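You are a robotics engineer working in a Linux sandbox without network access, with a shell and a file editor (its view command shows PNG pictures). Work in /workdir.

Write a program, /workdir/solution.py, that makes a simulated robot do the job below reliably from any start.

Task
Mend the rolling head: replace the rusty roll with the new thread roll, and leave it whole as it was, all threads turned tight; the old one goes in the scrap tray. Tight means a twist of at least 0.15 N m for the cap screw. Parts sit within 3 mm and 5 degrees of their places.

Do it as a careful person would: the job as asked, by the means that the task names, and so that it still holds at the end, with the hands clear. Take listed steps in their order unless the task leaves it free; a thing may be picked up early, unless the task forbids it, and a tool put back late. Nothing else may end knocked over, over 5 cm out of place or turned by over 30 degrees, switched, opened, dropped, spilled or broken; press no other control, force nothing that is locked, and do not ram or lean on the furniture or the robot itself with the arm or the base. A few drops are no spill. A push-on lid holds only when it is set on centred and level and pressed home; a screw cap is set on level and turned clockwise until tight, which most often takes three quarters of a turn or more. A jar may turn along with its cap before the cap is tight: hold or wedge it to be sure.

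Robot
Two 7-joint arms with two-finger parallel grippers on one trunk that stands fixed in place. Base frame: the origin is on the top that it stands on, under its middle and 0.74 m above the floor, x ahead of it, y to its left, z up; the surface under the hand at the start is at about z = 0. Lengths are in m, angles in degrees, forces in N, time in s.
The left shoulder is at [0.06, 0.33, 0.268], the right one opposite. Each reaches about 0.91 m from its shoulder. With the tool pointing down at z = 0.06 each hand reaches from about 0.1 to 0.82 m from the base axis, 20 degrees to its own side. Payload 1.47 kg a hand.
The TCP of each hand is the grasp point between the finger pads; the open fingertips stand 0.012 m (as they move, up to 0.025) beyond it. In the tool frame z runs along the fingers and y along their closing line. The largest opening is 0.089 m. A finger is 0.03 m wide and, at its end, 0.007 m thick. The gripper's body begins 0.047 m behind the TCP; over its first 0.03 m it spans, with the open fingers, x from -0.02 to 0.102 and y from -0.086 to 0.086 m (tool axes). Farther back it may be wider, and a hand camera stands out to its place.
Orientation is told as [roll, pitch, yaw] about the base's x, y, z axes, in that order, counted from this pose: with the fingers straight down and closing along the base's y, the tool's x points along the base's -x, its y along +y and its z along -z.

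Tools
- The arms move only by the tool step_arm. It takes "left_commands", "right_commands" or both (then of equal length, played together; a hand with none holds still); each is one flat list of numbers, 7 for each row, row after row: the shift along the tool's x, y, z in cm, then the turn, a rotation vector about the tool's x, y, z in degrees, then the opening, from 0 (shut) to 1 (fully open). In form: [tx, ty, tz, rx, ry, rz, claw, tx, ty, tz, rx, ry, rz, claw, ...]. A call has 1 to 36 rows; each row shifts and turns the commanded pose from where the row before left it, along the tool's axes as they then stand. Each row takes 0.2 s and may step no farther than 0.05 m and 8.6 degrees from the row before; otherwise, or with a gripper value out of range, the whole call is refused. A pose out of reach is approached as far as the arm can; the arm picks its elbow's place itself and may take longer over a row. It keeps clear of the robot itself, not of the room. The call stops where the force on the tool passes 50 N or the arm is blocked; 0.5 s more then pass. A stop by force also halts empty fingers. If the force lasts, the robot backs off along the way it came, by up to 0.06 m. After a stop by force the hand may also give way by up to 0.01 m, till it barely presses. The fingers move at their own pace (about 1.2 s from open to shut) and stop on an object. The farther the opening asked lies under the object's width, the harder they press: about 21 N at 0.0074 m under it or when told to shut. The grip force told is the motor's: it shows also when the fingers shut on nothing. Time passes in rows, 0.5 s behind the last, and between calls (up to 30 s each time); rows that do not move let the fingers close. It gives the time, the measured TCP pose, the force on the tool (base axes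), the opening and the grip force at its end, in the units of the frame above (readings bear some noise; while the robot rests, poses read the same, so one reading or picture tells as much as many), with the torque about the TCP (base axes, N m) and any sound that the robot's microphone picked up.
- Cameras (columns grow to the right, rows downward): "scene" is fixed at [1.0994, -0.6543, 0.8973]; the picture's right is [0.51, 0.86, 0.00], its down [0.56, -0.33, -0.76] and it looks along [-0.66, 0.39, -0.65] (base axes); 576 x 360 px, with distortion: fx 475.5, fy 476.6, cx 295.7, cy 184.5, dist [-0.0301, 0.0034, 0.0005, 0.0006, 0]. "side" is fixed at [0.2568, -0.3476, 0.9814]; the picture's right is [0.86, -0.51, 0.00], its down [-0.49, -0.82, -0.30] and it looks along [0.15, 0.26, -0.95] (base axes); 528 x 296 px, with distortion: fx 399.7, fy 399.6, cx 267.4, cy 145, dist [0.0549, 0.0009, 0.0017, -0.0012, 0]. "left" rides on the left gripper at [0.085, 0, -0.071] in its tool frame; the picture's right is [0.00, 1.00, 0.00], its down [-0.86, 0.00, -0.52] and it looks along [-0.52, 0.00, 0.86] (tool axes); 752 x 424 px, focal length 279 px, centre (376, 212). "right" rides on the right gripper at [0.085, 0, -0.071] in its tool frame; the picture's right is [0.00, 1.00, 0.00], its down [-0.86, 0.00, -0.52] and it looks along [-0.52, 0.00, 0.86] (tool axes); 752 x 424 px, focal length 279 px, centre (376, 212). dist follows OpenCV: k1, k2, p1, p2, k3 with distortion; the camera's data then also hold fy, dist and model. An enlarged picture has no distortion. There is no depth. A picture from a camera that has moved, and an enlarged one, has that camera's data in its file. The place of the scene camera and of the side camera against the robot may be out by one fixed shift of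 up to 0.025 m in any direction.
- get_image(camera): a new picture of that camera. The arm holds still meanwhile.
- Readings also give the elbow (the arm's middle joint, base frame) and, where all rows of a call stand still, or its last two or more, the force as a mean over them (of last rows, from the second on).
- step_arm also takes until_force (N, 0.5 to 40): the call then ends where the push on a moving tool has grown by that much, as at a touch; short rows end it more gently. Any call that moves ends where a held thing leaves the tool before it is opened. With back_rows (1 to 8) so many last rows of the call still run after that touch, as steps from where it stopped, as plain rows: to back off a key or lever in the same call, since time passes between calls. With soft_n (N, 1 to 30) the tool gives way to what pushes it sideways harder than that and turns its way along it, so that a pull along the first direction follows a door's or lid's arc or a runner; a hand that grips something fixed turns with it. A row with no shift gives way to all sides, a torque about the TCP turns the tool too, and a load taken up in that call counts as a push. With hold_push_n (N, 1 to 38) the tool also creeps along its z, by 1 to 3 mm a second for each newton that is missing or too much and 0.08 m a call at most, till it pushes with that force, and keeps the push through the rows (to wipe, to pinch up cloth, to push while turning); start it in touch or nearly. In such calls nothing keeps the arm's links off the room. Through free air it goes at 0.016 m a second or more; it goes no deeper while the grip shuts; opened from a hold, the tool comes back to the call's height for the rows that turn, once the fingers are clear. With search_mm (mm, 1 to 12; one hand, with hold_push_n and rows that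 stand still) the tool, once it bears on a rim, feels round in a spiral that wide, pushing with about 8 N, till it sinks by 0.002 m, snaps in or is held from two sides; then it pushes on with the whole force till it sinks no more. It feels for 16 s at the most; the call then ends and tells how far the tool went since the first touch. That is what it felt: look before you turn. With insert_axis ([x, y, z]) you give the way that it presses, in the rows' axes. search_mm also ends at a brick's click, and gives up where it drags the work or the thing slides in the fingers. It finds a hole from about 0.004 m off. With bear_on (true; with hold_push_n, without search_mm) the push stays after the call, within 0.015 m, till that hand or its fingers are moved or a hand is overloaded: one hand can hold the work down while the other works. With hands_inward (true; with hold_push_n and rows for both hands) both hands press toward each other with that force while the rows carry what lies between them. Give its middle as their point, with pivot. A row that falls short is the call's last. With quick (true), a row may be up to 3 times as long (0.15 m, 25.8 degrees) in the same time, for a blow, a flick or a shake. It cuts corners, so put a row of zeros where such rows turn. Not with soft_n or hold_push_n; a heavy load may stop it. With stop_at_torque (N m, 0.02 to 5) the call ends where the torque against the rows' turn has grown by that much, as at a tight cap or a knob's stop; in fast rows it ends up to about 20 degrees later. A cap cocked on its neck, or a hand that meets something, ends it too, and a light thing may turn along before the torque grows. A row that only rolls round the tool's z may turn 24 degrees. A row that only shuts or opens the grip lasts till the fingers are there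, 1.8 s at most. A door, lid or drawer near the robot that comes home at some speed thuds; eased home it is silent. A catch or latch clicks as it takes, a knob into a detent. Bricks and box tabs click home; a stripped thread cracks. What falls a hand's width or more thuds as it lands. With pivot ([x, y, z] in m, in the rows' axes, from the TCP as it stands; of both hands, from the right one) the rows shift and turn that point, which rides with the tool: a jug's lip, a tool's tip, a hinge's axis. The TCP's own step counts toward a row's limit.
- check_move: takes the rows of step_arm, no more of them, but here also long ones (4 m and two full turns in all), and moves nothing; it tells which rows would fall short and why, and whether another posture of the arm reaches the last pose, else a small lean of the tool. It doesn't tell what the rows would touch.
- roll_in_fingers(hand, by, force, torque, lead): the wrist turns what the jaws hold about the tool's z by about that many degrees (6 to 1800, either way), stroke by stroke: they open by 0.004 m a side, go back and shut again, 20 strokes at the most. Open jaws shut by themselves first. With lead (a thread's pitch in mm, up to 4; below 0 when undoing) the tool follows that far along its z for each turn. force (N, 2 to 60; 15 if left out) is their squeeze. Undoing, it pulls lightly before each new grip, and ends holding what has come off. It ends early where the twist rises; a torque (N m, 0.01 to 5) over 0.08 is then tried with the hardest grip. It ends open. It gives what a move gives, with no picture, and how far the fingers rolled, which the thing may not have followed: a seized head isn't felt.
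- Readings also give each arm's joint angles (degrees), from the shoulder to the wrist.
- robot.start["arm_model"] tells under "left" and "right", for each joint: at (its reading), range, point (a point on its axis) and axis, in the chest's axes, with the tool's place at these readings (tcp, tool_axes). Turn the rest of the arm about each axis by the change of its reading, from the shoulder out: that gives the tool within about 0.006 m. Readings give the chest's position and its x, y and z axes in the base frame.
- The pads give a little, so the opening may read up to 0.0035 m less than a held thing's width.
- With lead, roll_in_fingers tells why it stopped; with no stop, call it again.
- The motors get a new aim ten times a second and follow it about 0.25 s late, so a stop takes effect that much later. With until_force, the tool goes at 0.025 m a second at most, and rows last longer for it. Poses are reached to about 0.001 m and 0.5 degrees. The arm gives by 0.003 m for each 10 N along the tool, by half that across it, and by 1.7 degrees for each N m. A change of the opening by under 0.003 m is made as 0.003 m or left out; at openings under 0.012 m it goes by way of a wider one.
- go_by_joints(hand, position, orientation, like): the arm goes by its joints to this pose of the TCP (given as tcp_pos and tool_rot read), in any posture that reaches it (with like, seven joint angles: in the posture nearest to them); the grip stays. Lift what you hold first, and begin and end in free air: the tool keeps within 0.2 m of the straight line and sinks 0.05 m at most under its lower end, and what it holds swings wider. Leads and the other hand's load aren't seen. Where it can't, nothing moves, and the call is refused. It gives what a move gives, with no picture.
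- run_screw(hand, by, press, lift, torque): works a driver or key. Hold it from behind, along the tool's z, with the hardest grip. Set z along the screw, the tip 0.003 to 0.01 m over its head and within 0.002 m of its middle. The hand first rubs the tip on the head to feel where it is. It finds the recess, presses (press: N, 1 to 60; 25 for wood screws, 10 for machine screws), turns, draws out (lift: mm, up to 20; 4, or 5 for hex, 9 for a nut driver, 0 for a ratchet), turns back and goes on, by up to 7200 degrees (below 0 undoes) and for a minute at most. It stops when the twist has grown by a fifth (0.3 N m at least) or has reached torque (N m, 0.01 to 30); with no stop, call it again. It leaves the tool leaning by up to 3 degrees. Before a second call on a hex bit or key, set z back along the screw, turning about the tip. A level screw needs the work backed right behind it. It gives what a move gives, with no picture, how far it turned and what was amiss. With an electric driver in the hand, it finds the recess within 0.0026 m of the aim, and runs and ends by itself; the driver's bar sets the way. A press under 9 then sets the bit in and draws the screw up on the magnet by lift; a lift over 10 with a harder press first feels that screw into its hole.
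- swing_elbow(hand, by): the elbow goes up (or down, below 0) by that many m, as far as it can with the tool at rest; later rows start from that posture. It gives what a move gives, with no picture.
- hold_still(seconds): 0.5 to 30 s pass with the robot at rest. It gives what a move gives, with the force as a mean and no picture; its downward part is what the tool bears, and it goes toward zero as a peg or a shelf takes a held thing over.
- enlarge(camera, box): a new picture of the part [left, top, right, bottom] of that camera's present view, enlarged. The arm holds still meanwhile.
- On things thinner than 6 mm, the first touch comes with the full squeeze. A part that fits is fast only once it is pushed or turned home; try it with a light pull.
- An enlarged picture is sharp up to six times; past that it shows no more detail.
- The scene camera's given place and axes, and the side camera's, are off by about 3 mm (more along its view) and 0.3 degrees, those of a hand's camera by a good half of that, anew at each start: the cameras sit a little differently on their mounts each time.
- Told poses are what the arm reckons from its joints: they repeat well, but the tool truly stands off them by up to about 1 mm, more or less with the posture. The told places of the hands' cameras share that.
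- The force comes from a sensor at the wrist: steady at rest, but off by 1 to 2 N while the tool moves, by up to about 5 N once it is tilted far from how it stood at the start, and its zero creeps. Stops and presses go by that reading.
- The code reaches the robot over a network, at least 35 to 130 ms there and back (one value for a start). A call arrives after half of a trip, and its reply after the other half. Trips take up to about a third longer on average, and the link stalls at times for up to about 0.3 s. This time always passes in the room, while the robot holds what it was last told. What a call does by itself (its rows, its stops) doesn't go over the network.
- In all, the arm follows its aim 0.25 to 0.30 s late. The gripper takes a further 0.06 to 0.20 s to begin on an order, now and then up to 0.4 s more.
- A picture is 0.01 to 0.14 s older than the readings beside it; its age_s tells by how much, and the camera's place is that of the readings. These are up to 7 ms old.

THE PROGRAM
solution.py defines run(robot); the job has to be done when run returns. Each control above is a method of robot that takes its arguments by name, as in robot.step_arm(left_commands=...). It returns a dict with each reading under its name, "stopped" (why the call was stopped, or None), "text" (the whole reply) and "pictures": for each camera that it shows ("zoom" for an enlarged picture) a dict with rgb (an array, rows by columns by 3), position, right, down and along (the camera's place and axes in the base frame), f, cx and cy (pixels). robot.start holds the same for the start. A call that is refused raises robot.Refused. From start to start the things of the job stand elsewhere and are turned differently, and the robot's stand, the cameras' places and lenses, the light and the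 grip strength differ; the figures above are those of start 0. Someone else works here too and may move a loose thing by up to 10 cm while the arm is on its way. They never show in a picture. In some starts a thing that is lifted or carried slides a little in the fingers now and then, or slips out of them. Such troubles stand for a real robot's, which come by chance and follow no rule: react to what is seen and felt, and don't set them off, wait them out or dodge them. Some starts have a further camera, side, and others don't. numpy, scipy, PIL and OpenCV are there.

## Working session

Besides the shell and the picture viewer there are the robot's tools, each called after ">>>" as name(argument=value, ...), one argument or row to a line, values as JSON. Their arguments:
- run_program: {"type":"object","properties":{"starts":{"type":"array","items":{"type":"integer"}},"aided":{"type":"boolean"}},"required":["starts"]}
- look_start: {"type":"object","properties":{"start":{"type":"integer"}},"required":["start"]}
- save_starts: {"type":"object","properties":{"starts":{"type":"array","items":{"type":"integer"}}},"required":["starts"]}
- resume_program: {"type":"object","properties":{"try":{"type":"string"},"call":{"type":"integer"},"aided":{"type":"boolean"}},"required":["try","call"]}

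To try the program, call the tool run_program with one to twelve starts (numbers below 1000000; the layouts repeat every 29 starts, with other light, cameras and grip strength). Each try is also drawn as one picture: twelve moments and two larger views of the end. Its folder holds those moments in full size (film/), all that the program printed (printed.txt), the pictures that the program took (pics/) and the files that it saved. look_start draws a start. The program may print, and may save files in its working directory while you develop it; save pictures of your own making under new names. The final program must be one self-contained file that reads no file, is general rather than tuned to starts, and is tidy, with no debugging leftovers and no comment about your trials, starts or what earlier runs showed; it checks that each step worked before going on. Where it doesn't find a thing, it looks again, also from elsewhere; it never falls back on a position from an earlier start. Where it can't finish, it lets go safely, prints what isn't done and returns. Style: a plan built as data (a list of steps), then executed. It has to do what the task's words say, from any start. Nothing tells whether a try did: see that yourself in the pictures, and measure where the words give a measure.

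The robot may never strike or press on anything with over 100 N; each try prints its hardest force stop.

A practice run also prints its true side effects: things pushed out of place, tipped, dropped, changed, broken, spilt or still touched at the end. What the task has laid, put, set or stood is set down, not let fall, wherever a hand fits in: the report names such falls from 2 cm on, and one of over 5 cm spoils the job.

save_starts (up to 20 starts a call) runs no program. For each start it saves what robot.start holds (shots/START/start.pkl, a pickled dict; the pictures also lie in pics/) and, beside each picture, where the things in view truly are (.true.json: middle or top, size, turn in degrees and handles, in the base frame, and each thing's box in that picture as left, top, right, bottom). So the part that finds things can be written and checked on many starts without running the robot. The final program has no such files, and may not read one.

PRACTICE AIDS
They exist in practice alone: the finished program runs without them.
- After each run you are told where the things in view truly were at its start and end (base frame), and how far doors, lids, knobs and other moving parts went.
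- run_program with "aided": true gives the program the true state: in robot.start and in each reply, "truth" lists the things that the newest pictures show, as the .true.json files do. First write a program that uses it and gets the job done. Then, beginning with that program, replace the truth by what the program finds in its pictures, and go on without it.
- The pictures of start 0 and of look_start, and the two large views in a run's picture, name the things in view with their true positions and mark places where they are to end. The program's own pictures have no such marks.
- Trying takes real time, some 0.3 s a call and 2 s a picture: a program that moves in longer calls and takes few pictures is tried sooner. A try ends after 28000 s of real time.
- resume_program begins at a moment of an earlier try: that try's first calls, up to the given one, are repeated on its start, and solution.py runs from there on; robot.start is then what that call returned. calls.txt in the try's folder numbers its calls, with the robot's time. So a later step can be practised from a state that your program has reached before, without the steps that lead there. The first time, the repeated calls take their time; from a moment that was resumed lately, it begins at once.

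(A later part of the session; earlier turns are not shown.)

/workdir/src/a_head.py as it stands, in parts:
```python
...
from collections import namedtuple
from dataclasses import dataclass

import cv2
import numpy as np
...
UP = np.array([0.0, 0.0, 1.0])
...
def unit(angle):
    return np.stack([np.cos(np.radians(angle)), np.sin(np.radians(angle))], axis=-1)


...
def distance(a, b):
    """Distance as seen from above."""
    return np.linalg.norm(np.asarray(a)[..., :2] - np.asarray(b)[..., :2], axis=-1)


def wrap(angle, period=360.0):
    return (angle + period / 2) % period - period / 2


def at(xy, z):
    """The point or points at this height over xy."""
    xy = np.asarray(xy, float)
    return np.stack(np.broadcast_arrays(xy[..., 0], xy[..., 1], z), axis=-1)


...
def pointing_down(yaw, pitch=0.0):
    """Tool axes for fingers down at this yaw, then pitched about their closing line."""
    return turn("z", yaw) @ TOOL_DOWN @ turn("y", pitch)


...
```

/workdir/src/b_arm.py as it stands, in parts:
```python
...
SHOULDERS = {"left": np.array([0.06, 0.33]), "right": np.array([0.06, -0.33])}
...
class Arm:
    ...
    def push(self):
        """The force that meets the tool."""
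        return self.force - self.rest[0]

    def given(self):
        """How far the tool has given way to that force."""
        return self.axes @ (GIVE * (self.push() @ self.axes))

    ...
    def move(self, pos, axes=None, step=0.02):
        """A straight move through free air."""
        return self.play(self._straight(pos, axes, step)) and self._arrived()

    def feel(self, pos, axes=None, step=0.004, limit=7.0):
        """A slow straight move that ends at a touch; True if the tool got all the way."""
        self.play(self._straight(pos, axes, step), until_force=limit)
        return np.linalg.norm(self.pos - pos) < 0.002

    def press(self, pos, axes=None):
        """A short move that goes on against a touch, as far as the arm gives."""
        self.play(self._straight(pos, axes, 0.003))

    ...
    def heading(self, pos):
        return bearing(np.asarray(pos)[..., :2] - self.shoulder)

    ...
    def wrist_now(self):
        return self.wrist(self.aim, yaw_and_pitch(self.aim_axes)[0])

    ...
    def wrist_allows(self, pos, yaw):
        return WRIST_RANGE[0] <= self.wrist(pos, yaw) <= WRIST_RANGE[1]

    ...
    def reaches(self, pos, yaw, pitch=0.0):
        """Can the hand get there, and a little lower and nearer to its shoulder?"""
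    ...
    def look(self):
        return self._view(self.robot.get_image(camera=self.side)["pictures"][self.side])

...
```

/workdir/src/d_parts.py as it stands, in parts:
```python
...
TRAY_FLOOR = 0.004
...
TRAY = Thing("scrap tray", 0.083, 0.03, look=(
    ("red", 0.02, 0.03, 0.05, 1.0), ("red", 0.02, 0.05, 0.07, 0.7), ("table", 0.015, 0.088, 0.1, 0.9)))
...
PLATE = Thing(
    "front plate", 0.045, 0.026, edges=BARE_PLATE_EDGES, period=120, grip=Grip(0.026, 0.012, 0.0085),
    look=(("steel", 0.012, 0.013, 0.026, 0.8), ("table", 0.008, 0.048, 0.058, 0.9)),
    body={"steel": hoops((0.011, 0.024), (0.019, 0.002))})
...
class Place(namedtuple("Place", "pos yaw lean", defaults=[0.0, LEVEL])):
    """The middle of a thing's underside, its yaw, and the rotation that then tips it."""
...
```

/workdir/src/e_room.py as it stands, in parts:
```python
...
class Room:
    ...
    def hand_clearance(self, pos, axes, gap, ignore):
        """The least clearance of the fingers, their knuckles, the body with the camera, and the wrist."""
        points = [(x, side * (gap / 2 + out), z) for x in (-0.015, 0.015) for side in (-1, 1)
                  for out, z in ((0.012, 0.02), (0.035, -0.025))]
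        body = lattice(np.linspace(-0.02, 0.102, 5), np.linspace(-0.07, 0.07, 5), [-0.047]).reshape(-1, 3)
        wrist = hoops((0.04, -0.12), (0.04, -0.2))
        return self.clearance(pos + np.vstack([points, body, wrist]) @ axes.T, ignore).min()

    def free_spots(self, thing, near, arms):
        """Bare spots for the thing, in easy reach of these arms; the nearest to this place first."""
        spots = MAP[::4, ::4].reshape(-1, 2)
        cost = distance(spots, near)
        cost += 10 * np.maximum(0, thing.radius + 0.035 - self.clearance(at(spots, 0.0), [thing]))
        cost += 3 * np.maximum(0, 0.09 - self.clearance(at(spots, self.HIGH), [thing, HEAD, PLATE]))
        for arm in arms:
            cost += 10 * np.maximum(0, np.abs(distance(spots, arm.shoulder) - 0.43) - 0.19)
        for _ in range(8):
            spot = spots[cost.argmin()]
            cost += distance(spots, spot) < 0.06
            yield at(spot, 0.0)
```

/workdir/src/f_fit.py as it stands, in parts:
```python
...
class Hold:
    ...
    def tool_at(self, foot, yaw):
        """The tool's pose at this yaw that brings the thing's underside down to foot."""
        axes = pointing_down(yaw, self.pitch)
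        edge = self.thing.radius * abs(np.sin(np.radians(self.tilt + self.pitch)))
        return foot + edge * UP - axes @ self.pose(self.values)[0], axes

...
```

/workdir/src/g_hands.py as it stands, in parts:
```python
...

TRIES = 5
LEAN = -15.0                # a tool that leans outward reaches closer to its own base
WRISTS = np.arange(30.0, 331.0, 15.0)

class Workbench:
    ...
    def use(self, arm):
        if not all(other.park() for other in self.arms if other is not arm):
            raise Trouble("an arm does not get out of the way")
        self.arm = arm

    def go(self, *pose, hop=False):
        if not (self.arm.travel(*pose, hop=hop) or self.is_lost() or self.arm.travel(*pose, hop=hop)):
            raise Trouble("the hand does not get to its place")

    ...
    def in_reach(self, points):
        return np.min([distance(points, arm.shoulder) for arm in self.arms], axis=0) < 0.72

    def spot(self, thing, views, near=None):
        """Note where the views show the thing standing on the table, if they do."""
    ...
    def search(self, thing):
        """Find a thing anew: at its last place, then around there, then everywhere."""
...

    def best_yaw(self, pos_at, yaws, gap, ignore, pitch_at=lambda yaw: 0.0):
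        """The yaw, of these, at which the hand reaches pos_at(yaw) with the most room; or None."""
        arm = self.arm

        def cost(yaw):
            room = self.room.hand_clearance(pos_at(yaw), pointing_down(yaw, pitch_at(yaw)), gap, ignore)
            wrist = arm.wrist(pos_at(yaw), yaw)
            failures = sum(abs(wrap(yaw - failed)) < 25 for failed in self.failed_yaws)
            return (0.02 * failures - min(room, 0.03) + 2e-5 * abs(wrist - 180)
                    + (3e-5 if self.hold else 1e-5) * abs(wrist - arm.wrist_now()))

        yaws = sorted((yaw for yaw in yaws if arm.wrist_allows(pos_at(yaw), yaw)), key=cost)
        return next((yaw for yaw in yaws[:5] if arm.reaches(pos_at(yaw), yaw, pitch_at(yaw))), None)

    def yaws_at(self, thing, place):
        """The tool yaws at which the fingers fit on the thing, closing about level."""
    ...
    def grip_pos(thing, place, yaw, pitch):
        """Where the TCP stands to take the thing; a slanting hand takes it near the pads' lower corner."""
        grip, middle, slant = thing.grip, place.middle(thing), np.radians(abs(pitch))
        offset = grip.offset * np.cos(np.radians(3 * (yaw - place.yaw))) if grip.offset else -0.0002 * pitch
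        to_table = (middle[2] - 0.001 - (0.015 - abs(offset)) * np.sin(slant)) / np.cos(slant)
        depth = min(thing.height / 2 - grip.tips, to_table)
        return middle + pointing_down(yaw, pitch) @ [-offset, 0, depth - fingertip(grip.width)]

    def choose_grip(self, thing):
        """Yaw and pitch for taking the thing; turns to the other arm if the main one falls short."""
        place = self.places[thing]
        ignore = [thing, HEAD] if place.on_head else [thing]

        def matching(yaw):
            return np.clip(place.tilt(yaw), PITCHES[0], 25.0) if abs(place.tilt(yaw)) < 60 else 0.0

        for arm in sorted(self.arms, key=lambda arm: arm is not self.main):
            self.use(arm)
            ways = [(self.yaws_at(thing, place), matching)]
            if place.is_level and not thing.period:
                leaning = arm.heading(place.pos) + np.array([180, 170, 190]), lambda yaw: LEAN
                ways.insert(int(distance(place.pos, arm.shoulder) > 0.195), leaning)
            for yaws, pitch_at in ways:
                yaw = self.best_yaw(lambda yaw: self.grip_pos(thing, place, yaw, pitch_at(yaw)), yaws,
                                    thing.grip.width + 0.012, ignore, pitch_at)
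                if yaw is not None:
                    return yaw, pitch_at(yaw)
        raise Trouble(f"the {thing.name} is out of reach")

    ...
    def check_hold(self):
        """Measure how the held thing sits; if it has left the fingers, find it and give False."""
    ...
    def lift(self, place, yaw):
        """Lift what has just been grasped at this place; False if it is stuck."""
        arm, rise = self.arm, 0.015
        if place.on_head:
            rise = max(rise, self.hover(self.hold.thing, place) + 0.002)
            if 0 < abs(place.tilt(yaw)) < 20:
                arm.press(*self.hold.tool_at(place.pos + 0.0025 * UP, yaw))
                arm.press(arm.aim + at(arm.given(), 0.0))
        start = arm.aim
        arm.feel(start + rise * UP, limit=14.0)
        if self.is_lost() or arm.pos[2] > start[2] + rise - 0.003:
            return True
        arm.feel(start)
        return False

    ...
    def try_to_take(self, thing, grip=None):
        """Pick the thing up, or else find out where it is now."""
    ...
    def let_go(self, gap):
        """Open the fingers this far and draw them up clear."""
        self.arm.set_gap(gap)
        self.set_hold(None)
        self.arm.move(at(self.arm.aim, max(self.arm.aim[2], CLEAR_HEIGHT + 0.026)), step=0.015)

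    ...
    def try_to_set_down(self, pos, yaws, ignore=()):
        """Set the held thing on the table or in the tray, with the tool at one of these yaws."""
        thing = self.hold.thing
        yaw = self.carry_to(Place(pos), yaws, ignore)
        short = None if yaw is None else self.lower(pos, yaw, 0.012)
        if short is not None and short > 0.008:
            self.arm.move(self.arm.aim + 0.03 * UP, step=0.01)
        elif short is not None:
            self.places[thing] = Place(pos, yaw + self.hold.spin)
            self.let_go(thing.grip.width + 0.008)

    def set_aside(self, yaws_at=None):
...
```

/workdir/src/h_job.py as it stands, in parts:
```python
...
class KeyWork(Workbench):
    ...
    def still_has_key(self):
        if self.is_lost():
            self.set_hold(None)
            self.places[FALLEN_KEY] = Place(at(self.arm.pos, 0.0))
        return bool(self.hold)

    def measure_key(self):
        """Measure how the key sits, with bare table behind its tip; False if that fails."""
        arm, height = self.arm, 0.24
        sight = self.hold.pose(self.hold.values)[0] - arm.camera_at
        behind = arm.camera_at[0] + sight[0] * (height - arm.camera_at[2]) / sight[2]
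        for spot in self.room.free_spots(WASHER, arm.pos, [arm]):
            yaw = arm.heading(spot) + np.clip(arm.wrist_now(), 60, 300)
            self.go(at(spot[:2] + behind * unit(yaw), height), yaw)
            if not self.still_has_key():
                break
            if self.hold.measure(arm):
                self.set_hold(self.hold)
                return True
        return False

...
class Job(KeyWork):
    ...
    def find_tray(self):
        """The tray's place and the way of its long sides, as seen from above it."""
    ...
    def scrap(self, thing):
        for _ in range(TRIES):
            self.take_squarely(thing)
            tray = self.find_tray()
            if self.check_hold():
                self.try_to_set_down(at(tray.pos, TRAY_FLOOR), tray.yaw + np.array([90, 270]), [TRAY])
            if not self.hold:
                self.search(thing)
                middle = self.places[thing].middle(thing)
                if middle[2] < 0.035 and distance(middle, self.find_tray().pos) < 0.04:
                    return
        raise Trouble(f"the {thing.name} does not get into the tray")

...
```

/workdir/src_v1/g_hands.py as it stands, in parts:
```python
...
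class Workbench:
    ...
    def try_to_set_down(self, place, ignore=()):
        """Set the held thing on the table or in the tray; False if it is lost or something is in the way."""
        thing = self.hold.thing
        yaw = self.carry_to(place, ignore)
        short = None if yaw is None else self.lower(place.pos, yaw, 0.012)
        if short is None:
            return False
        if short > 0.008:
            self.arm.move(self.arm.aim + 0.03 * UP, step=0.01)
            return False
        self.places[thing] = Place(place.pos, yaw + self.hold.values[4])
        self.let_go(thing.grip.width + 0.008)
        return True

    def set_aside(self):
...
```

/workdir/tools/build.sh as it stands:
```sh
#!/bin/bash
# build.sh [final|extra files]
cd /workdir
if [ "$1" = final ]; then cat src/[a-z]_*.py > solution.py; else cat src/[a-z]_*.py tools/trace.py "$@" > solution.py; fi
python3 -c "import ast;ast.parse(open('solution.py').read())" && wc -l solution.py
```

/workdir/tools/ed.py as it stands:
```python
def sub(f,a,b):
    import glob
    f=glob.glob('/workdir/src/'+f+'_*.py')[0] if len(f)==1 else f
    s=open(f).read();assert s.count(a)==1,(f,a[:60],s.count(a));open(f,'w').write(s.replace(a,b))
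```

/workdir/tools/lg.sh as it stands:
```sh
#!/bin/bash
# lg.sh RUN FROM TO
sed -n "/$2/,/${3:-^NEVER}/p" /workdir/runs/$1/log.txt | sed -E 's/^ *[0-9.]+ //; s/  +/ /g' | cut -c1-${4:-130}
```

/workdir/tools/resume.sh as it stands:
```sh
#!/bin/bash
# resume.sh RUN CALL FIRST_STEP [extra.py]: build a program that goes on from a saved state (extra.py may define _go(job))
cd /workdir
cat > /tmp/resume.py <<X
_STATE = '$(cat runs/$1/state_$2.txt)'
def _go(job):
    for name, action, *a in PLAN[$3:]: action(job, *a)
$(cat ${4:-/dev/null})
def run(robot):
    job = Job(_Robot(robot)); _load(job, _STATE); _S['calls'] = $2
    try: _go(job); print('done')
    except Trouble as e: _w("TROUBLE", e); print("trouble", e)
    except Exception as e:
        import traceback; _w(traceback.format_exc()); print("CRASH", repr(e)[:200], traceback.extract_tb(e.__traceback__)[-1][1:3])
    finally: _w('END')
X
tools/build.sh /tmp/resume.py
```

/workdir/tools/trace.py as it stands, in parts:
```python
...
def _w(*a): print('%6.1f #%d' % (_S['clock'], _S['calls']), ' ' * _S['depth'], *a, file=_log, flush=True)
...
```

```bash
cd /workdir && for s in 89 96 101 108 88 90; do echo "--- $s"; grep -E "left the tool|search|False|None|swing_elbow|fall short" runs/029_start$s/log.txt | sed -E 's/^ *[0-9.]+ //; s/  +/ /g' | cut -c1-130 | head -24; done
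```

```text
--- 89
#7 ! swing_elbow
#138 > search front_plate
#174 ! step_arm stopped in row 4 (left hand): the held thing left the tool; the commanded pose is now the measured one
#175 > search rusty_roll
#182 > search rusty_roll
#197 ! check_move left hand would fall short: row 6, 7, 8 (row 6: joint 2, 4 at its end (1 is at the shoulder); short by 0.021 m a
#198 ! check_move left hand would fall short: row 6, 7 (row 6: joint 2, 4 at its end (1 is at the shoulder); short by 0.021 m and 
#199 ! check_move left hand would fall short: row 5, 6, 7 (row 5: joint 2, 4 at its end (1 is at the shoulder); short by 0.015 m a
#200 ! check_move left hand would fall short: row 5, 6, 7 (row 5: joint 2, 4 at its end (1 is at the shoulder); short by 0.012 m a
#211 ! check_move left hand would fall short: row 3, 4, 5 (row 3: joint 2, 4 at its end (1 is at the shoulder); short by 0.003 m a
#212 ! check_move left hand would fall short: row 3 (row 3: joint 2, 4 at its end (1 is at the shoulder); short by 0.002 m and 4.0
#213 ! check_move left hand would fall short: row 3, 4, 5 (row 3: joint 2, 4 at its end (1 is at the shoulder); short by 0.002 m a
#214 ! check_move left hand would fall short: row 3, 4 (row 3: joint 2, 4 at its end (1 is at the shoulder); short by 0.002 m and 
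#215 ! check_move left hand would fall short: row 3, 4, 5, 6 (row 3: joint 2, 4 at its end (1 is at the shoulder); short by 0.002 
#217 ! swing_elbow
#231 ! swing_elbow
#241 ! swing_elbow
#255 ! swing_elbow
#267 > search rusty_roll
#294 ! swing_elbow
#364 lift P([339.4 84.4 75.0],75.1,lean10>-44),135.1 -> False 
#366 > search front_plate
#374 try_to_take -> False 
#384 lift P([339.6 84.3 75.0],75.1,lean10>-44),135.1 -> False 
--- 96
#12 ! swing_elbow
#27 ! swing_elbow
#32 ! swing_elbow
#35 ! swing_elbow
#138 > search front_plate
#141 ! swing_elbow
#144 ! swing_elbow
#150 ! swing_elbow
#179 ! swing_elbow
#191 > search rusty_roll
#218 ! swing_elbow
#229 ! swing_elbow
#237 ! swing_elbow
#286 ! swing_elbow
#342 ! swing_elbow
#378 ! swing_elbow
#421 ! swing_elbow
#430 ! swing_elbow
#442 ! swing_elbow
#475 ! swing_elbow
--- 101
#13 ! swing_elbow
#19 ! swing_elbow
#136 > search front_plate
#164 ! swing_elbow
#185 > search rusty_roll
#212 ! swing_elbow
--- 108
#2 ! swing_elbow
#13 ! swing_elbow
#17 ! swing_elbow
#20 ! swing_elbow
#137 > search front_plate
#166 ! swing_elbow
#180 ! swing_elbow
#188 > search rusty_roll
#199 ! swing_elbow
#226 ! swing_elbow
#238 grasp washer,84.92,0,0.044 -> False 
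#240 > search washer
#248 ! swing_elbow
#252 ! swing_elbow
#258 try_to_take -> False 
--- 88
#11 ! swing_elbow
#17 ! swing_elbow
#135 > search front_plate
#176 ! swing_elbow
#185 > search rusty_roll
#196 ! swing_elbow
--- 90
#1 ! swing_elbow
#12 ! swing_elbow
#16 ! swing_elbow
#26 ! swing_elbow
#136 > search front_plate
#169 ! swing_elbow
#190 > search rusty_roll
```

```bash
cd /workdir && tools/lg.sh 029_start89 "== lay the washer" "== put the new" 170 | grep -v "truth" | cut -c1-165 | head -70; tools/lg.sh 029_start89 "== put the front plate" "== spin" 150 | grep -v truth
```

```text
#146 == lay the washer aside
#146 > try_to_take washer
#147 choose_grip washer -> (134.9,0) 
#151 feel [296.2 128.2 96.1] miss [0.0 0.2 -0.2] dF [-0.1 -0.3 0.3] gap 37.2 elb -0.01
#152 grasp washer,134.9,0,0.037 -> True 
#153 feel [296.2 128.2 116.1] miss [-0.1 -0.4 -0.2] dF [-0.4 -0.2 0. ] gap 30.0 elb -0.01
#153 lift P([296.2 128.2 70.0],134.9),134.9 -> True 
#154 measure -> True washer [-0.4 -0.0 20.9 0.1 -0.0] q0.93 pic21 err [0.9 -0.7 -1.0] tilt 0
#154 try_to_take -> True 
#154 > set_aside 
#154 > try_to_set_down [290.0 246.0 0.0]
#158 measure -> True washer [-0.0 0.1 20.7 0.4 -0.0] q0.89 pic22 err [0.2 0.3 -0.2] tilt 0
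#160 feel [289.9 246.2 38.7] miss [0.3 -0.2 0.2] dF [-0.1 0.1 -0.3] gap 30.0 elb -0.04
#161 measure -> True washer [-0.3 0.0 20.9 0.1 -0.0] q0.95 pic23 err [0.5 -0.2 -1.0] tilt 0
#162 feel [289.9 246.3 25.4] miss [-0.1 -0.0 0.8] dF [-0.4 0.6 0.6] gap 30.0 elb -0.03
#162 lower [290.0 246.0 0.0],279.9,0.012 -> -0.000733 
#164 == put the rusty roll in the scrap tray
#164 > try_to_take rusty_roll
#165 choose_grip rusty_roll -> (134.9,0) 
#169 feel [296.2 128.2 70.6] miss [0.1 -0.0 0.9] dF [ 0. -0.5 -0.5] gap 52.5 elb -0.01
#170 grasp rusty_roll,134.9,0,0.053 -> True 
#171 feel [296.2 128.2 116.6] miss [-0.7 -0.0 0.4] dF [ 0.3 -0.1 -3.3] gap 45.9 elb -0.01
#171 lift P([296.2 128.2 44.0],134.9),134.9 -> True 
#172 measure -> True rusty roll [1.2 -0.0 1.2 -1.5 0.0] q0.55 pic24 err [-0.3 -0.2 0.8] tilt 0
#172 try_to_take -> True 
#172 > find_tray 
#174 ! step_arm stopped in row 4 (left hand): the held thing left the tool; the commanded pose is now the measured one
#175 fit_oblong scrap_tray,[442.3 291.2 0.0] -> P([440.7 278.8 0.0],-156.4) 
#175 find_tray -> P([440.7 278.8 0.0],-156.4) 
#175 > search rusty_roll
#175 > examine rusty_roll,[296.2 128.2 57.0]
#182 fit_lying (_,_,_),rusty_roll,[296.2 128.2 57.0] -> P([262.2 119.3 65.9],-76.4,lean89>17) q0.55 pic28 true [275.0 123.0 35.0] tilt 91
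#182 examine -> True 
#182 > search rusty_roll
#182 > examine rusty_roll,[274.7 123.0 66.0]
#189 fit_lying (_,_,_),rusty_roll,[274.7 123.0 66.0] -> P([285.0 127.3 61.8],47.1,lean70>-161) q0.55 pic31 true [275.0 123.0 35.0] tilt 91
#189 examine -> True 
#189 > try_to_take rusty_roll
#190 choose_grip rusty_roll -> (19.12,0) 
#193 ! step_arm stopped in row 14 (left hand): the force on the tool changed by as much as was asked; the commanded pose now lies on the row's line, as far along as 
#193 feel [273.4 123.2 79.7] miss [-0.7 0.1 3.9] dF [-0.5 0.4 1.1] gap 52.5 elb 0.04
#194 grasp rusty_roll,19.12,0,0.053 -> True 
#195 feel [272.8 123.2 111.4] miss [-0.1 0.5 0.4] dF [-0.2 -0.1 -3.2] gap 45.6 elb 0.04
#195 lift P([285.0 127.3 61.8],47.1,lean70>-161),19.12 -> True 
#196 measure -> True rusty roll [11.9 0.0 16.7 -88.0 -0.0] q0.58 pic32 err [-0.2 -0.2 -0.3] tilt 90
#196 try_to_take -> True 
#196 > set_aside 
#196 > try_to_set_down [162.0 110.0 0.0]
#197 ! check_move left hand would fall short: row 6, 7, 8 (row 6: joint 2, 4 at its end (1 is at the shoulder); short by 0.021 m and 25.0 degrees; another posture of
#198 ! check_move left hand would fall short: row 6, 7 (row 6: joint 2, 4 at its end (1 is at the shoulder); short by 0.021 m and 27.0 degrees; another posture of th
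#199 ! check_move left hand would fall short: row 5, 6, 7 (row 5: joint 2, 4 at its end (1 is at the shoulder); short by 0.015 m and 16.0 degrees; no clear posture r
#200 ! check_move left hand would fall short: row 5, 6, 7 (row 5: joint 2, 4 at its end (1 is at the shoulder); short by 0.012 m and 11.0 degrees; no clear posture r
#204 measure -> True rusty roll [11.7 0.0 16.9 -90.1 -0.0] q0.80 pic33 err [-0.3 0.2 0.6] tilt 45
#206 feel [160.3 109.7 50.3] miss [0.3 0.1 -0.0] dF [ 0.2 -0.4 0. ] gap 45.6 elb 0.02
#207 measure -> True rusty roll [11.6 -0.1 16.9 -90.1 -0.0] q0.80 pic34 err [0.2 0.1 0.7] tilt 45
#208 feel [160.3 109.6 36.9] miss [0.5 -0.1 1.1] dF [-0.4 1.6 7.1] gap 45.6 elb -0.00
#208 lower [162.0 110.0 0.0],189.9,0.012 -> -0.0004145 
#210 > try_to_take rusty_roll
#211 ! check_move left hand would fall short: row 3, 4, 5 (row 3: joint 2, 4 at its end (1 is at the shoulder); short by 0.003 m and 8.0 degrees; another posture of 
#212 ! check_move left hand would fall short: row 3 (row 3: joint 2, 4 at its end (1 is at the shoulder); short by 0.002 m and 4.0 degrees; another posture of the ar
#213 ! check_move left hand would fall short: row 3, 4, 5 (row 3: joint 2, 4 at its end (1 is at the shoulder); short by 0.002 m and 3.0 degrees; another posture of 
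#214 ! check_move left hand would fall short: row 3, 4 (row 3: joint 2, 4 at its end (1 is at the shoulder); short by 0.002 m and 3.0 degrees; another posture of the
#215 ! check_move left hand would fall short: row 3, 4, 5, 6 (row 3: joint 2, 4 at its end (1 is at the shoulder); short by 0.002 m and 7.0 degrees; another posture 
#216 choose_grip rusty_roll -> (104.9,-15) 
#217 ! swing_elbow
#220 sighting (_),rusty_roll -> [170.5 105.7] pic35
#222 fit_standing rusty_roll,[170.5 105.7 0.0],0.008 -> P([168.2 110.8 -0.0],-0.0) q0.75 pic36 true [168.0 111.0 0.0] tilt 0
#225 feel [168.4 110.0 27.6] miss [-0.2 -0.2 0.3] dF [-0.6 -0.5 0.2] gap 60.0 elb 0.27
#226 grasp rusty_roll,104.9,-15,0.06 -> True 
#227 feel [168.4 110.0 42.6] miss [-0.2 0.3 -0.5] dF [-0.7 -0.5 -2.2] gap 45.9 elb 0.27
#354 == put the front plate on
#354 > try_to_take front_plate
#355 choose_grip front_plate -> (135.1,-10.5) 
#359 feel [350.1 73.8 110.1] miss [-0.2 0.7 0.3] dF [-0.1 -0.5 -0.2] gap 33.3 elb -0.00
#360 grasp front_plate,135.1,-10.5,0.033 -> True 
#361 press [345.2 79.1 115.0] miss [0.0 0.2 -0.8] dF [ 0.5 -2.5 -3.6] dM [-0.08 -0.14 -0.05]
#362 press [345.2 78.7 115.0] miss [0.1 0.5 -0.8] dF [-0.1 -1.2 -3.2] dM [-0.04 -0.13 -0.05]
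#363 ! step_arm stopped in row 5 (left hand): the force on the tool changed by as much as was asked; the commanded pose now lies on the row's line, as
#363 feel [345.2 78.7 135.0] miss [-0.6 1.6 -12.1] dF [-0.5 -0.4 -3.3] gap 26.1 elb 0.00
#364 feel [345.2 78.7 115.0] miss [0.7 -1.0 -0.0] dF [ 0.5 0.8 -0.7] gap 26.1 elb 0.00
#364 lift P([339.4 84.4 75.0],75.1,lean10>-44),135.1 -> False 
#366 > search front_plate
#366 > examine front_plate,[341.1 82.8 87.8]
#374 fit_lying (_,_,_),front_plate,[341.1 82.8 87.8] -> P([339.6 84.3 75.0],-44.9,lean10>-44) q0.61 pic70 true [343.0 90.0 67.0] tilt 10
#374 examine -> True 
#374 try_to_take -> False 
#374 > try_to_take front_plate
#375 choose_grip front_plate -> (135.1,-9.888) 
#379 feel [350.0 73.9 110.3] miss [-0.0 0.1 -0.7] dF [-0.2 -0.2 0. ] gap 33.3 elb 0.00
#380 grasp front_plate,135.1,-9.888,0.033 -> True 
#381 press [345.7 78.1 114.3] miss [0.1 0.2 -0.9] dF [ 0.7 -0.6 -2.8] dM [-0.03 -0.05 0.02]
#382 press [345.8 78.0 114.3] miss [-0.0 0.1 -1.2] dF [ 0.2 -0.3 -2.6] dM [-0.01 -0.04 0. ]
#383 ! step_arm stopped in row 5 (left hand): the force on the tool changed by as much as was asked; the commanded pose now lies on the row's line, as
#383 feel [345.8 78.0 134.3] miss [-0.4 0.4 -13.1] dF [-0.5 0.4 -2.6] gap 26.1 elb -0.00
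#384 feel [345.8 78.0 114.3] miss [0.3 -0.3 -0.7] dF [-0.3 -0.2 -2.7] gap 26.1 elb -0.00
#384 lift P([339.6 84.3 75.0],75.1,lean10>-44),135.1 -> False 
#386 > search front_plate
#386 > examine front_plate,[341.2 82.7 87.9]
#394 fit_lying (_,_,_),front_plate,[341.2 82.7 87.9] -> P([339.6 84.6 75.0],-44.8,lean13>-45) q0.61 pic73 true [344.0 90.0 65.0] tilt 13
#394 examine -> True 
#394 try_to_take -> False 
#394 > try_to_take front_plate
#395 choose_grip front_plate -> (135.2,-12.86) 
#399 feel [351.4 72.9 109.4] miss [0.2 -1.0 -0.0] dF [ 0.3 -0.4 0.2] gap 32.7 elb 0.00
#400 grasp front_plate,135.2,-12.86,0.033 -> True 
#401 press [346.0 77.8 115.0] miss [0.5 0.0 -0.8] dF [ 1.1 -1.1 -2.9] dM [-0.04 -0.06 -0.03]
#402 press [346.2 77.6 115.0] miss [0.3 0.2 -0.8] dF [ 0.9 -0.8 -3.1] dM [-0.03 -0.05 -0.03]
#403 feel [346.2 77.6 135.0] miss [0.3 -0.2 0.1] dF [ 0. 0.1 -3.1] gap 26.1 elb -0.01
#403 lift P([339.6 84.6 75.0],75.2,lean13>-45),135.2 -> True 
#404 measure -> True front plate [-11.6 -0.0 11.7 9.8 -60.0] q0.75 pic74 err [-3.4 -6.5 0.5] tilt 10
#404 try_to_take -> True 
#407 measure -> True front plate [-11.4 -0.2 11.9 9.9 -60.1] q0.76 pic75 err [-4.2 -6.0 -0.1] tilt 0
#408 feel [331.0 109.5 112.8] miss [0.3 -0.2 0.5] dF [-0.1 0.2 0. ] gap 26.1 elb -0.01
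#409 feel [331.0 109.5 110.3] miss [0.2 -0.1 1.6] dF [-1.1 0.5 4.4] gap 26.1 elb -0.01
#409 lower [318.1 106.3 76.0],195,0.017,(0.001) -> 9.113e-05 
#414 fit_rise -> -0.0002631 q0.78 pic76
#414 looks_seated front_plate -> True 
#414 == spin cap screw 1 in
```

```bash
cd /workdir && tools/lg.sh 029_start108 "== put the washer" "== put the front" 150 | grep -v "truth" | head -20;  tools/lg.sh 029_start95 "#349 examine" "END" 150 | grep -E "choose|feel|grasp|fit_standing" | head -30
```

```text
#228 == put the washer on
#228 > try_to_take washer
#229 choose_grip washer -> (84.92,0) 
#232 sighting (_),washer -> [330.0 -355.0] pic39
#234 fit_standing washer,[330.0 -355.0 0.0],0.008 -> P([330.0 -354.6 -0.1],0.0) q0.80 pic40 true [331.0 -354.0 0.0] tilt 0
#237 feel [330.0 -354.6 26.1] miss [0.4 -0.1 0.1] dF [-0.2 -0.4 0. ] gap 44.5 elb -0.01
#238 grasp washer,84.92,0,0.044 -> False 
#240 > search washer
#248 ! swing_elbow
#250 sighting (_,_,_,_),washer -> [325.0 -424.0] pic44
#250 leads (_,_,_,_),washer -> ([324.0 -424.0 5.0],[330.0 -408.0 55.0],[386.0 -212.0 35.0],[396.0 -188.0 5.0]) 
#250 > examine washer,[325.0 -424.0 3.0]
#252 ! swing_elbow
#258 fit_lying (_,_,_),washer,[325.0 -424.0 3.0] -> P([325.6 -424.8 0.0],-101.6) q0.80 pic47 true [326.0 -425.0 0.0] tilt 0
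#258 examine -> True 
#258 try_to_take -> False 
#258 > try_to_take washer
#259 choose_grip washer -> (160.4,0) 
#262 sighting (_),washer -> [327.0 -424.0] pic48
#264 fit_standing washer,[327.0 -424.0 0.0],0.008 -> P([325.5 -424.3 -0.0],-0.0) q0.76 pic49 true [326.0 -425.0 0.0] tilt 0
```

```bash
cd /workdir && ls runs/029_start89 | head -40 | tr '\n' ' '; ls runs/029_start89/pics | head -5; cat tools/dev.py; grep -nE "choose|feel|grasp |fit_standing" runs/029_start95/log.txt | sed -E 's/^[0-9]+: *[0-9.]+ //; s/  +/ /g' | tail -28 | cut -c1-125
```

```text
calls.txt film film.png log.txt pics printed.txt solution.py state_123.txt state_131.txt state_146.txt state_164.txt state_24.txt state_279.txt state_328.txt state_354.txt state_36.txt state_414.txt state_449.txt state_479.txt state_514.txt state_539.txt state_549.txt state_559.txt state_573.txt state_582.txt state_65.txt state_94.txt 000_left.json
000_left.png
000_right.json
000_right.png
000_scene.json
# loads the src files for offline work
import glob,pickle,sys,time
import numpy as np
for f in sorted(glob.glob('/workdir/src/[a-z]_*.py')): exec(compile(open(f).read(),f,'exec'),globals())
HEADS={'A':(0.38891,-0.17678,-45),'B':(.31820,.10607,-135),'C':(.24749,.03536,-135),'D':(.31820,.17678,-135),'E':(.2,-.15,-90),'F':(.31820,-.10607,-45),'G':(.35355,-.21213,-45)}
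LAY={s:k for k,v in dict(A=(0,1,3,5,7,12,16,18,24,25,27),B=(2,6,10,11,15,17,19,20),C=(4,13,26,28),D=(8,22),E=(9,23),F=(14,),G=(21,)).items() for s in v}
def head_of(s): return HEADS[LAY[s%29]]
def load(f): return pickle.load(open(f,'rb'))
def pic_of(r): return list(r['pictures'].values())[0]
def tool_of(p):
    C=np.array([[0,1,0],[-.855,0,-.5186],[-.5186,0,.855]]);A=np.array([p['right'],p['down'],p['along']]);R=A.T@C
    return p['position']-R@[.085,0,-.071],R
def overlay(view,edges,origin,axes,s=2,im=None,col=(0,0,255)):
    if im is None: im=cv2.resize((255*(view.rgb[...,::-1]/255.)**.7).astype('uint8'),None,fx=s,fy=s,interpolation=cv2.INTER_CUBIC)
    px,n,v=draw(view,edges,origin,axes)
    for p in px[v]: cv2.circle(im,tuple(int(round(x)) for x in ((p+.5)*s-.5)*16),12,col,-1,cv2.LINE_AA,4)
    return im
import json,os,re
def pics_of(run):
    fs=sorted((f for f in glob.glob(f'/workdir/runs/{run}/pics/*.png') if not os.path.basename(f).startswith('000_')),key=lambda f:int(os.path.basename(f).split('_')[0]))
    return [None]+fs
def picture(f):
    p=json.load(open(f[:-4]+'.json'));p['rgb']=cv2.imread(f)[...,::-1].copy();p['position']=np.array(p['position']);return p
def shift_of(run):
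    m=re.search(r'fit_head.*-> \(P\(\[(.*?)\],(.*?)\),\[(.*?)\]',open(f'/workdir/runs/{run}/log.txt').read())
    return np.array(m[1].split(),float)*1e-3,float(m[2]),np.array(m[3].split(),float)*1e-3
def view_of(run,n,table=None):
    p=picture(pics_of(run)[n]);pos,R=tool_of(p);return View(p,p["position"]+R@shift_of(run)[2],table),pos,R
#350 choose_grip washer -> (150.6,-15) 
#356 fit_standing washer,[244.0 265.0 0.0],0.008 -> P([242.9 265.4 -0.0],-0.0) q0.76 pic73 
#359 feel [246.3 263.5 29.1] miss [4.0 -2.0 15.0] dF [-0.3 0. 0.5] gap 43.5 elb -0.04
#359 grasp washer,150.6,-15,0.044 -> False 
#380 choose_grip washer -> (150.5,-15) 
#386 fit_standing washer,[244.0 265.0 0.0],0.008 -> P([243.2 265.6 -0.0],0.0) q0.84 pic82 
#389 feel [246.6 263.7 29.1] miss [3.4 -1.8 16.0] dF [-0.2 0.1 0. ] gap 44.0 elb -0.02
#389 grasp washer,150.5,-15,0.044 -> False 
#411 choose_grip washer -> (150.6,-15) 
#417 fit_standing washer,[244.0 265.0 0.0],0.008 -> P([243.2 265.4 -0.0],-0.0) q0.81 pic91 
#420 feel [246.6 263.5 29.1] miss [3.1 -2.1 15.0] dF [-1.2 0.8 1.4] gap 44.3 elb -0.03
#420 grasp washer,150.6,-15,0.044 -> False 
#443 choose_grip washer -> (150.5,-15) 
#449 fit_standing washer,[244.0 265.0 0.0],0.008 -> P([242.9 265.3 -0.0],-0.0) q0.85 pic100 
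#452 feel [246.3 263.4 29.1] miss [4.0 -1.3 15.5] dF [-0.3 0.2 0.5] gap 44.3 elb -0.06
#452 grasp washer,150.5,-15,0.044 -> False 
#474 choose_grip washer -> (150.6,-15) 
#480 fit_standing washer,[244.0 265.0 0.0],0.008 -> P([243.3 265.3 -0.1],0.0) q0.77 pic109 
#483 feel [246.7 263.4 29.1] miss [4.0 -2.2 16.4] dF [0. 0.3 0.4] gap 44.3 elb -0.03
#483 grasp washer,150.6,-15,0.044 -> False 
#506 choose_grip washer -> (150.6,-15) 
#512 fit_standing washer,[244.0 265.0 0.0],0.008 -> P([243.1 265.1 -0.0],-0.0) q0.74 pic118 
#515 feel [246.5 263.2 29.1] miss [4.4 -1.7 14.4] dF [-0.2 1. 0.9] gap 44.3 elb -0.03
#515 grasp washer,150.6,-15,0.044 -> False 
#539 choose_grip washer -> (150.5,-15) 
#545 fit_standing washer,[243.3 265.3 0.0],0.008 -> P([243.1 265.3 -0.0],-0.0) q0.83 pic127 
#548 feel [246.5 263.4 29.1] miss [3.9 -2.8 14.2] dF [-1.1 -1.5 0.5] gap 44.0 elb -0.05
#548 grasp washer,150.5,-15,0.044 -> False 
```

```bash
cd /workdir && cat > /tmp/x.py <<'E'
def _screws(job, tag):
    job.arm.look()
    for t in _S['truth']:
        if 'screw' in t['name'] or 'plate' in t['name']: _w(tag, t['name'], t['centre'], t.get('foot_top_z'), t.get('turn', t.get('turned')), t['tilt'], [k for k in t] if tag == 'a' and 'plate' in t['name'] else '')
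def _go(job):
    _screws(job, 'a')
    arm = job.arm
    def lift(place, yaw):
        _screws(job, 'b')
        arm.press(*job.hold.tool_at(place.pos + 0.0025 * UP, yaw))
        arm.press(arm.aim + at(arm.given(), 0.0))
        _screws(job, 'c')
        for i in range(12):
            arm.press(arm.aim + 0.0015 * UP)
            if i in (2, 4, 6, 11): _screws(job, 'd')
            if arm.push()[2] < -22: break
        return True
    job.lift = lift
    job.try_to_take(PLATE)
E
tools/resume.sh 029_start89 354 11 /tmp/x.py
```

```text
1973 solution.py
```

>>> resume_program(
  try="029_start89",
  call=354,
  aided=true,
)

```text
start 89: the program ran to its end; ended at 741 s after 28 calls; force stops 0; side effects: front plate is still touched; picture: runs/030_start89/film.png
truly, at the start (base frame, m): thread roll middle [0.217, 0.326, 0.013], turned -120.0 degrees; bronze thrust washer middle [0.296, 0.128, 0.073], turned -135.0 degrees; thread roll middle [0.31, 0.076, 0.057], turned -135.0 degrees; bronze thrust washer middle [0.31, 0.076, 0.073], turned -135.0 degrees; thread roll middle [0.348, 0.114, 0.057], turned -135.0 degrees; bronze thrust washer middle [0.348, 0.114, 0.073], turned -135.0 degrees; front plate middle [0.313, 0.111, 0.089], turned -135.0 degrees; cap screw middle [0.296, 0.128, 0.082], turned -135.0 degrees; cap screw middle [0.31, 0.076, 0.082], turned -135.0 degrees; cap screw middle [0.348, 0.114, 0.082], turned -135.0 degrees; rusty roll middle [0.296, 0.128, 0.057], turned -135.0 degrees; scrap tray top [0.443, 0.287, 0.004], turned -162.0 degrees; leaflet middle [0.574, 0.0, 0.133], turned -135.0 degrees; scrap tray middle [0.443, 0.287, 0.015], turned -162.0 degrees; tee handled hex key middle [0.194, -0.06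, 0.058], turned -135.0 degrees
truly, at the end (base frame, m): thread roll middle [0.297, 0.128, 0.057], turned -163.0 degrees; bronze thrust washer middle [0.296, 0.128, 0.073], turned -135.0 degrees; thread roll middle [0.31, 0.076, 0.057], turned -135.0 degrees; bronze thrust washer middle [0.31, 0.076, 0.073], turned -135.0 degrees; thread roll middle [0.348, 0.114, 0.057], turned -135.0 degrees; bronze thrust washer middle [0.348, 0.114, 0.073], turned -135.0 degrees; front plate middle [0.342, 0.092, 0.109], turned 165.0 degrees; cap screw middle [0.348, 0.114, 0.102], turned -144.0 degrees; cap screw middle [0.31, 0.076, 0.102], turned -134.0 degrees; cap screw middle [0.362, 0.062, 0.102], turned -141.0 degrees; rusty roll middle [0.443, 0.285, 0.017], turned -130.0 degrees; scrap tray top [0.443, 0.287, 0.004], turned -162.0 degrees; tee handled hex key middle [0.194, -0.06, 0.058], turned -135.0 degrees; leaflet middle [0.574, 0.0, 0.133], turned -135.0 degrees; scrap tray middle [0.443, 0.287, 0.015], turned -162.0 degrees
done
```

```bash
cd /workdir && tools/lg.sh 030_start89 "" "" 170 | head -70
```

```text
sed: -e expression #1, char 0: no previous regular expression
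```

```bash
cd /workdir && tools/lg.sh 030_start89 "#" "END" 170 | head -70
```

```text
#355 a front plate [0.344, 0.09, 0.089] [0.066, 0.112] None 11 ['name', 'centre', 'size', 'yaw', 'tilt', 'foot_top_z']
#355 a cap screw [0.348, 0.114, 0.089] [0.079, 0.1] None 0 
#355 a cap screw [0.31, 0.076, 0.089] [0.079, 0.1] None 0 
#355 a cap screw [0.362, 0.061, 0.075] [0.064, 0.087] None 11 
#355 > try_to_take front_plate
#356 choose_grip front_plate -> (135.1,-10.5) 
#360 feel [350.1 73.8 110.1] miss [0.3 0.4 -0.5] dF [ 0.2 -0.5 -0.2] gap 33.3 elb -0.00
#361 grasp front_plate,135.1,-10.5,0.033 -> True 
#362 b front plate [0.344, 0.09, 0.089] [0.066, 0.112] None 11 
#362 b cap screw [0.348, 0.114, 0.089] [0.079, 0.1] None 0 
#362 b cap screw [0.31, 0.076, 0.089] [0.079, 0.1] None 0 
#362 b cap screw [0.362, 0.061, 0.075] [0.063, 0.087] None 11 
#363 press [345.9 78.6 114.5] miss [-0.3 -0.1 -0.8] dF [ 0.8 -1.1 -2.6] dM [ 0.02 -0.04 -0.04]
#364 press [346.0 78.5 114.5] miss [-0.4 -0.1 -1.0] dF [ 0.3 -0.6 -2.6] dM [ 0.01 -0.08 -0.03]
#365 c front plate [0.342, 0.092, 0.09] [0.077, 0.103] None 0 
#365 c cap screw [0.348, 0.114, 0.089] [0.079, 0.1] None 0 
#365 c cap screw [0.31, 0.076, 0.089] [0.079, 0.1] None 0 
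#365 c cap screw [0.362, 0.061, 0.083] [0.072, 0.093] None 0 
#366 press [346.0 78.5 116.0] miss [-0.2 -0.1 -1.6] dF [ 0.2 -0.5 -2.9] dM [-0.01 -0.04 0. ]
#367 press [346.0 78.5 117.5] miss [-0.7 0.2 -1.0] dF [ 0.2 -0.3 -2.8] dM [ 0.03 0.02 -0.03]
#368 press [346.0 78.5 119.0] miss [-0.6 0.2 -1.0] dF [ 0. -0.1 -2.9] dM [ 0.01 0. -0.03]
#369 d front plate [0.342, 0.092, 0.095] [0.082, 0.108] None 0 
#369 d cap screw [0.348, 0.114, 0.089] [0.079, 0.1] None 0 
#369 d cap screw [0.31, 0.076, 0.089] [0.079, 0.1] None 0 
#369 d cap screw [0.362, 0.062, 0.087] [0.077, 0.098] None 0 
#370 press [346.0 78.5 120.5] miss [-0.6 0.1 -1.2] dF [ 0. -0.5 -2.8] dM [ 0.07 0. -0.03]
#371 press [346.0 78.5 122.0] miss [-0.4 0.4 -2.0] dF [ 0.3 -0.3 -4.2] dM [-0.02 0.04 -0.03]
#372 d front plate [0.342, 0.092, 0.097] [0.084, 0.11] None 0 
#372 d cap screw [0.348, 0.114, 0.089] [0.079, 0.1] None 0 
#372 d cap screw [0.31, 0.076, 0.089] [0.079, 0.1] None 0 
#372 d cap screw [0.362, 0.062, 0.089] [0.079, 0.1] None 0 
#373 press [346.0 78.5 123.5] miss [-0.7 0.5 -3.2] dF [ 0.4 -1.1 -7.9] dM [ 0.02 -0.14 -0.01]
#374 press [346.0 78.5 125.0] miss [-0.3 0.1 -0.9] dF [ 0. -0.1 -3.1] dM [ 0. -0.02 -0.03]
#375 d front plate [0.342, 0.092, 0.101] [0.087, 0.114] None 0 
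#375 d cap screw [0.348, 0.114, 0.093] [0.083, 0.104] None 0 
#375 d cap screw [0.31, 0.076, 0.093] [0.082, 0.104] None 0 
#375 d cap screw [0.362, 0.061, 0.093] [0.083, 0.104] None 0 
#376 press [346.0 78.5 126.5] miss [-0.4 0.0 -1.3] dF [-0.1 -0.2 -3. ] dM [ 0. -0.02 -0.03]
#377 press [346.0 78.5 128.0] miss [-0.5 -0.1 -0.7] dF [ 0.3 -0.5 -3.3] dM [ 0.07 0.04 -0.03]
#378 press [346.0 78.5 129.5] miss [-0.6 0.1 0.0] dF [ 0.3 -0.6 -3.4] dM [ 0.09 0.03 -0.03]
#379 press [346.0 78.5 131.0] miss [-0.7 0.2 -0.4] dF [ 0. -0.5 -3.6] dM [ 0.05 0. -0.03]
#380 press [346.0 78.5 132.5] miss [-0.8 0.3 0.3] dF [ 0.1 -0.2 -3.4] dM [ 0.02 0. -0.03]
#381 d front plate [0.342, 0.092, 0.109] [0.096, 0.123] None 0 
#381 d cap screw [0.348, 0.114, 0.102] [0.091, 0.112] None 0 
#381 d cap screw [0.31, 0.077, 0.102] [0.091, 0.112] None 0 
#381 d cap screw [0.362, 0.062, 0.102] [0.091, 0.113] None 0 
#382 measure -> True front plate [-8.6 -0.2 10.7 0.5 -60.4] q0.79 pic8 err [-3.1 -7.0 0.1] tilt 0
#382 try_to_take -> True 
#382 END
```

```bash
cd /workdir && python3 - <<'E'
exec(open('tools/ed.py').read())
sub('g', '''        """Lift what has just been grasped at this place; False if it is stuck."""
''', '''        """Lift what has just been grasped at this place; False if it is stuck.

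        The plate goes up slowly: screws that rest in the mouth of their thread need time to follow.
        """
''')
sub('g', "        arm.feel(start + rise * UP, limit=14.0)\n", "        arm.feel(start + rise * UP, step=0.0004 if self.hold.thing is PLATE else 0.004, limit=14.0)\n")
sub('g', '''        grip, middle, slant = thing.grip, place.middle(thing), np.radians(abs(pitch))
        offset = grip.offset * np.cos(np.radians(3 * (yaw - place.yaw))) if grip.offset else -0.0002 * pitch
''', '''        grip, middle, slant = thing.grip, place.middle(thing), np.radians(abs(pitch))
        offset = grip.offset * np.cos(np.radians(3 * (yaw - place.yaw)))
        if pitch and not grip.offset:
            offset = -np.sign(pitch) * np.clip(0.015 - (middle[2] / 2 - 0.0005) / np.sin(slant), 0, 0.0105)
''')
sub('g', '''    def best_yaw(self, pos_at, yaws, gap, ignore, pitch_at=lambda yaw: 0.0):
        """The yaw, of these, at which the hand reaches pos_at(yaw) with the most room; or None."""
        arm = self.arm

        def cost(yaw):
            room = self.room.hand_clearance(pos_at(yaw), pointing_down(yaw, pitch_at(yaw)), gap, ignore)
            wrist = arm.wrist(pos_at(yaw), yaw)
            failures = sum(abs(wrap(yaw - failed)) < 25 for failed in self.failed_yaws)
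            return (0.02 * failures - min(room, 0.03) + 2e-5 * abs(wrist - 180)
                    + (3e-5 if self.hold else 1e-5) * abs(wrist - arm.wrist_now()))

        yaws = sorted((yaw for yaw in yaws if arm.wrist_allows(pos_at(yaw), yaw)), key=cost)
        return next((yaw for yaw in yaws[:5] if arm.reaches(pos_at(yaw), yaw, pitch_at(yaw))), None)
''', '''    def best_yaw(self, pos_at, yaws, gap, ignore, pitch_at=lambda yaw: 0.0, least_room=-np.inf):
        """The yaw, of these, at which the hand reaches pos_at(yaw) with the most room; or None.

        A yaw at which a grip has just failed counts as having less room.
        """
        arm = self.arm

        def room(yaw):
            room = self.room.hand_clearance(pos_at(yaw), pointing_down(yaw, pitch_at(yaw)), gap, ignore)
            return min(room, 0.03) - 0.02 * sum(abs(wrap(yaw - failed)) < 25 for failed in self.failed_yaws)

        def cost(yaw):
            wrist = arm.wrist(pos_at(yaw), yaw)
            return 2e-5 * abs(wrist - 180) + (3e-5 if self.hold else 1e-5) * abs(wrist - arm.wrist_now()) - room(yaw)

        yaws = sorted((yaw for yaw in yaws if arm.wrist_allows(pos_at(yaw), yaw) and room(yaw) > least_room), key=cost)
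        return next((yaw for yaw in yaws[:8] if arm.reaches(pos_at(yaw), yaw, pitch_at(yaw))), None)
''')
sub('g', '''        for arm in sorted(self.arms, key=lambda arm: arm is not self.main):
            self.use(arm)
            ways = [(self.yaws_at(thing, place), matching)]
''', '''        arms = [arm for arm in self.main_first() if distance(place.pos, arm.shoulder) < REACH]
        for least_room, arm in product((-0.005, -np.inf), arms):
            self.use(arm)
            ways = [(self.yaws_at(thing, place), matching)]
''')
sub('g', "thing.grip.width + 0.012, ignore, pitch_at)", "thing.grip.width + 0.012, ignore, pitch_at, least_room)")
sub('g', "for arm in self.arms], axis=0) < 0.72", "for arm in self.arms], axis=0) < REACH")
sub('g', "TRIES = 5\n", "TRIES = 5\nREACH = 0.72\n")
sub('g', '''    def go(self, *pose, hop=False):''', '''    def main_first(self):
        return sorted(self.arms, key=lambda arm: arm is not self.main)

    def go(self, *pose, hop=False):''')
sub('h', "        for arm in sorted(self.arms, key=lambda arm: arm is not self.main):\n", "        for arm in self.main_first():\n")
sub('a', "from dataclasses import dataclass\n", "from dataclasses import dataclass\nfrom itertools import product\n")
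sub('h', '''            yaw = arm.heading(spot) + np.clip(arm.wrist_now(), 60, 300)
            self.go(at(spot[:2] + behind * unit(yaw), height), yaw)
            if not self.still_has_key():
                break
''', '''            yaw = arm.heading(spot) + np.clip(arm.wrist_now(), 60, 300)
            pos = at(spot[:2] + behind * unit(yaw), height)
            if not arm.reaches(pos, yaw):
                continue
            self.go(pos, yaw)
            if not self.still_has_key():
                break
''')
sub('e', '''        for arm in arms:
            cost += 10 * np.maximum(0, np.abs(distance(spots, arm.shoulder) - 0.43) - 0.19)
''', '''        for side, shoulder in SHOULDERS.items():
            cost += 10 * np.maximum(0, 0.25 - distance(spots, shoulder))
            if any(arm.side == side for arm in arms):
                cost += 10 * np.maximum(0, distance(spots, shoulder) - 0.62)
''')
sub('g', '''        """Set the held thing on the table or in the tray, with the tool at one of these yaws."""''',
 '''        """Set the held thing on the table or in the tray, with the tool at one of these yaws; True if done."""''')
sub('g', '''        if short is not None and short > 0.008:
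            self.arm.move(self.arm.aim + 0.03 * UP, step=0.01)
        elif short is not None:
            self.places[thing] = Place(pos, yaw + self.hold.spin)
            self.let_go(thing.grip.width + 0.008)
''', '''        if short is None:
            return False
        if short > 0.008:
            self.arm.move(self.arm.aim + 0.03 * UP, step=0.01)
            return False
        self.places[thing] = Place(pos, yaw + self.hold.spin)
        self.let_go(thing.grip.width + 0.008)
        return True
''')
sub('h', '''            if self.check_hold():
                self.try_to_set_down(at(tray.pos, TRAY_FLOOR), tray.yaw + np.array([90, 270]), [TRAY])
            if not self.hold:
                self.search(thing)
                middle = self.places[thing].middle(thing)
                if middle[2] < 0.035 and distance(middle, self.find_tray().pos) < 0.04:
                    return
''', '''            yaws = tray.yaw + np.array([90, 270])
            if self.check_hold() and self.try_to_set_down(at(tray.pos, TRAY_FLOOR), yaws, [TRAY]):
                self.search(thing)
            middle = self.places[thing].middle(thing)
            if not self.hold and middle[2] < 0.035 and distance(middle, self.find_tray().pos) < 0.04:
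                return
''')
E
ls runs/029_start88 | grep state | tr '\n' ' '; grep "==" runs/029_start88/log.txt | grep -E "tighten|washer|key"; grep "==" runs/029_start89/log.txt | grep -E "tighten|washer|key"
```

```text
state_119.txt state_127.txt state_143.txt state_161.txt state_198.txt state_224.txt state_23.txt state_250.txt state_270.txt state_305.txt state_32.txt state_340.txt state_375.txt state_398.txt state_408.txt state_418.txt state_432.txt state_441.txt state_61.txt state_90.txt  382.6 #143  == lay the washer aside
 517.5 #224  == put the washer on
 929.2 #375  == tighten cap screw 1
 963.1 #398  == tighten cap screw 2
 978.3 #408  == tighten cap screw 3
 990.8 #418  == put the hex key back
 403.0 #146  == lay the washer aside
 685.1 #328  == put the washer on
1162.7 #514  == tighten cap screw 1
1198.7 #539  == tighten cap screw 2
1212.1 #549  == tighten cap screw 3
1225.7 #559  == put the hex key back
```

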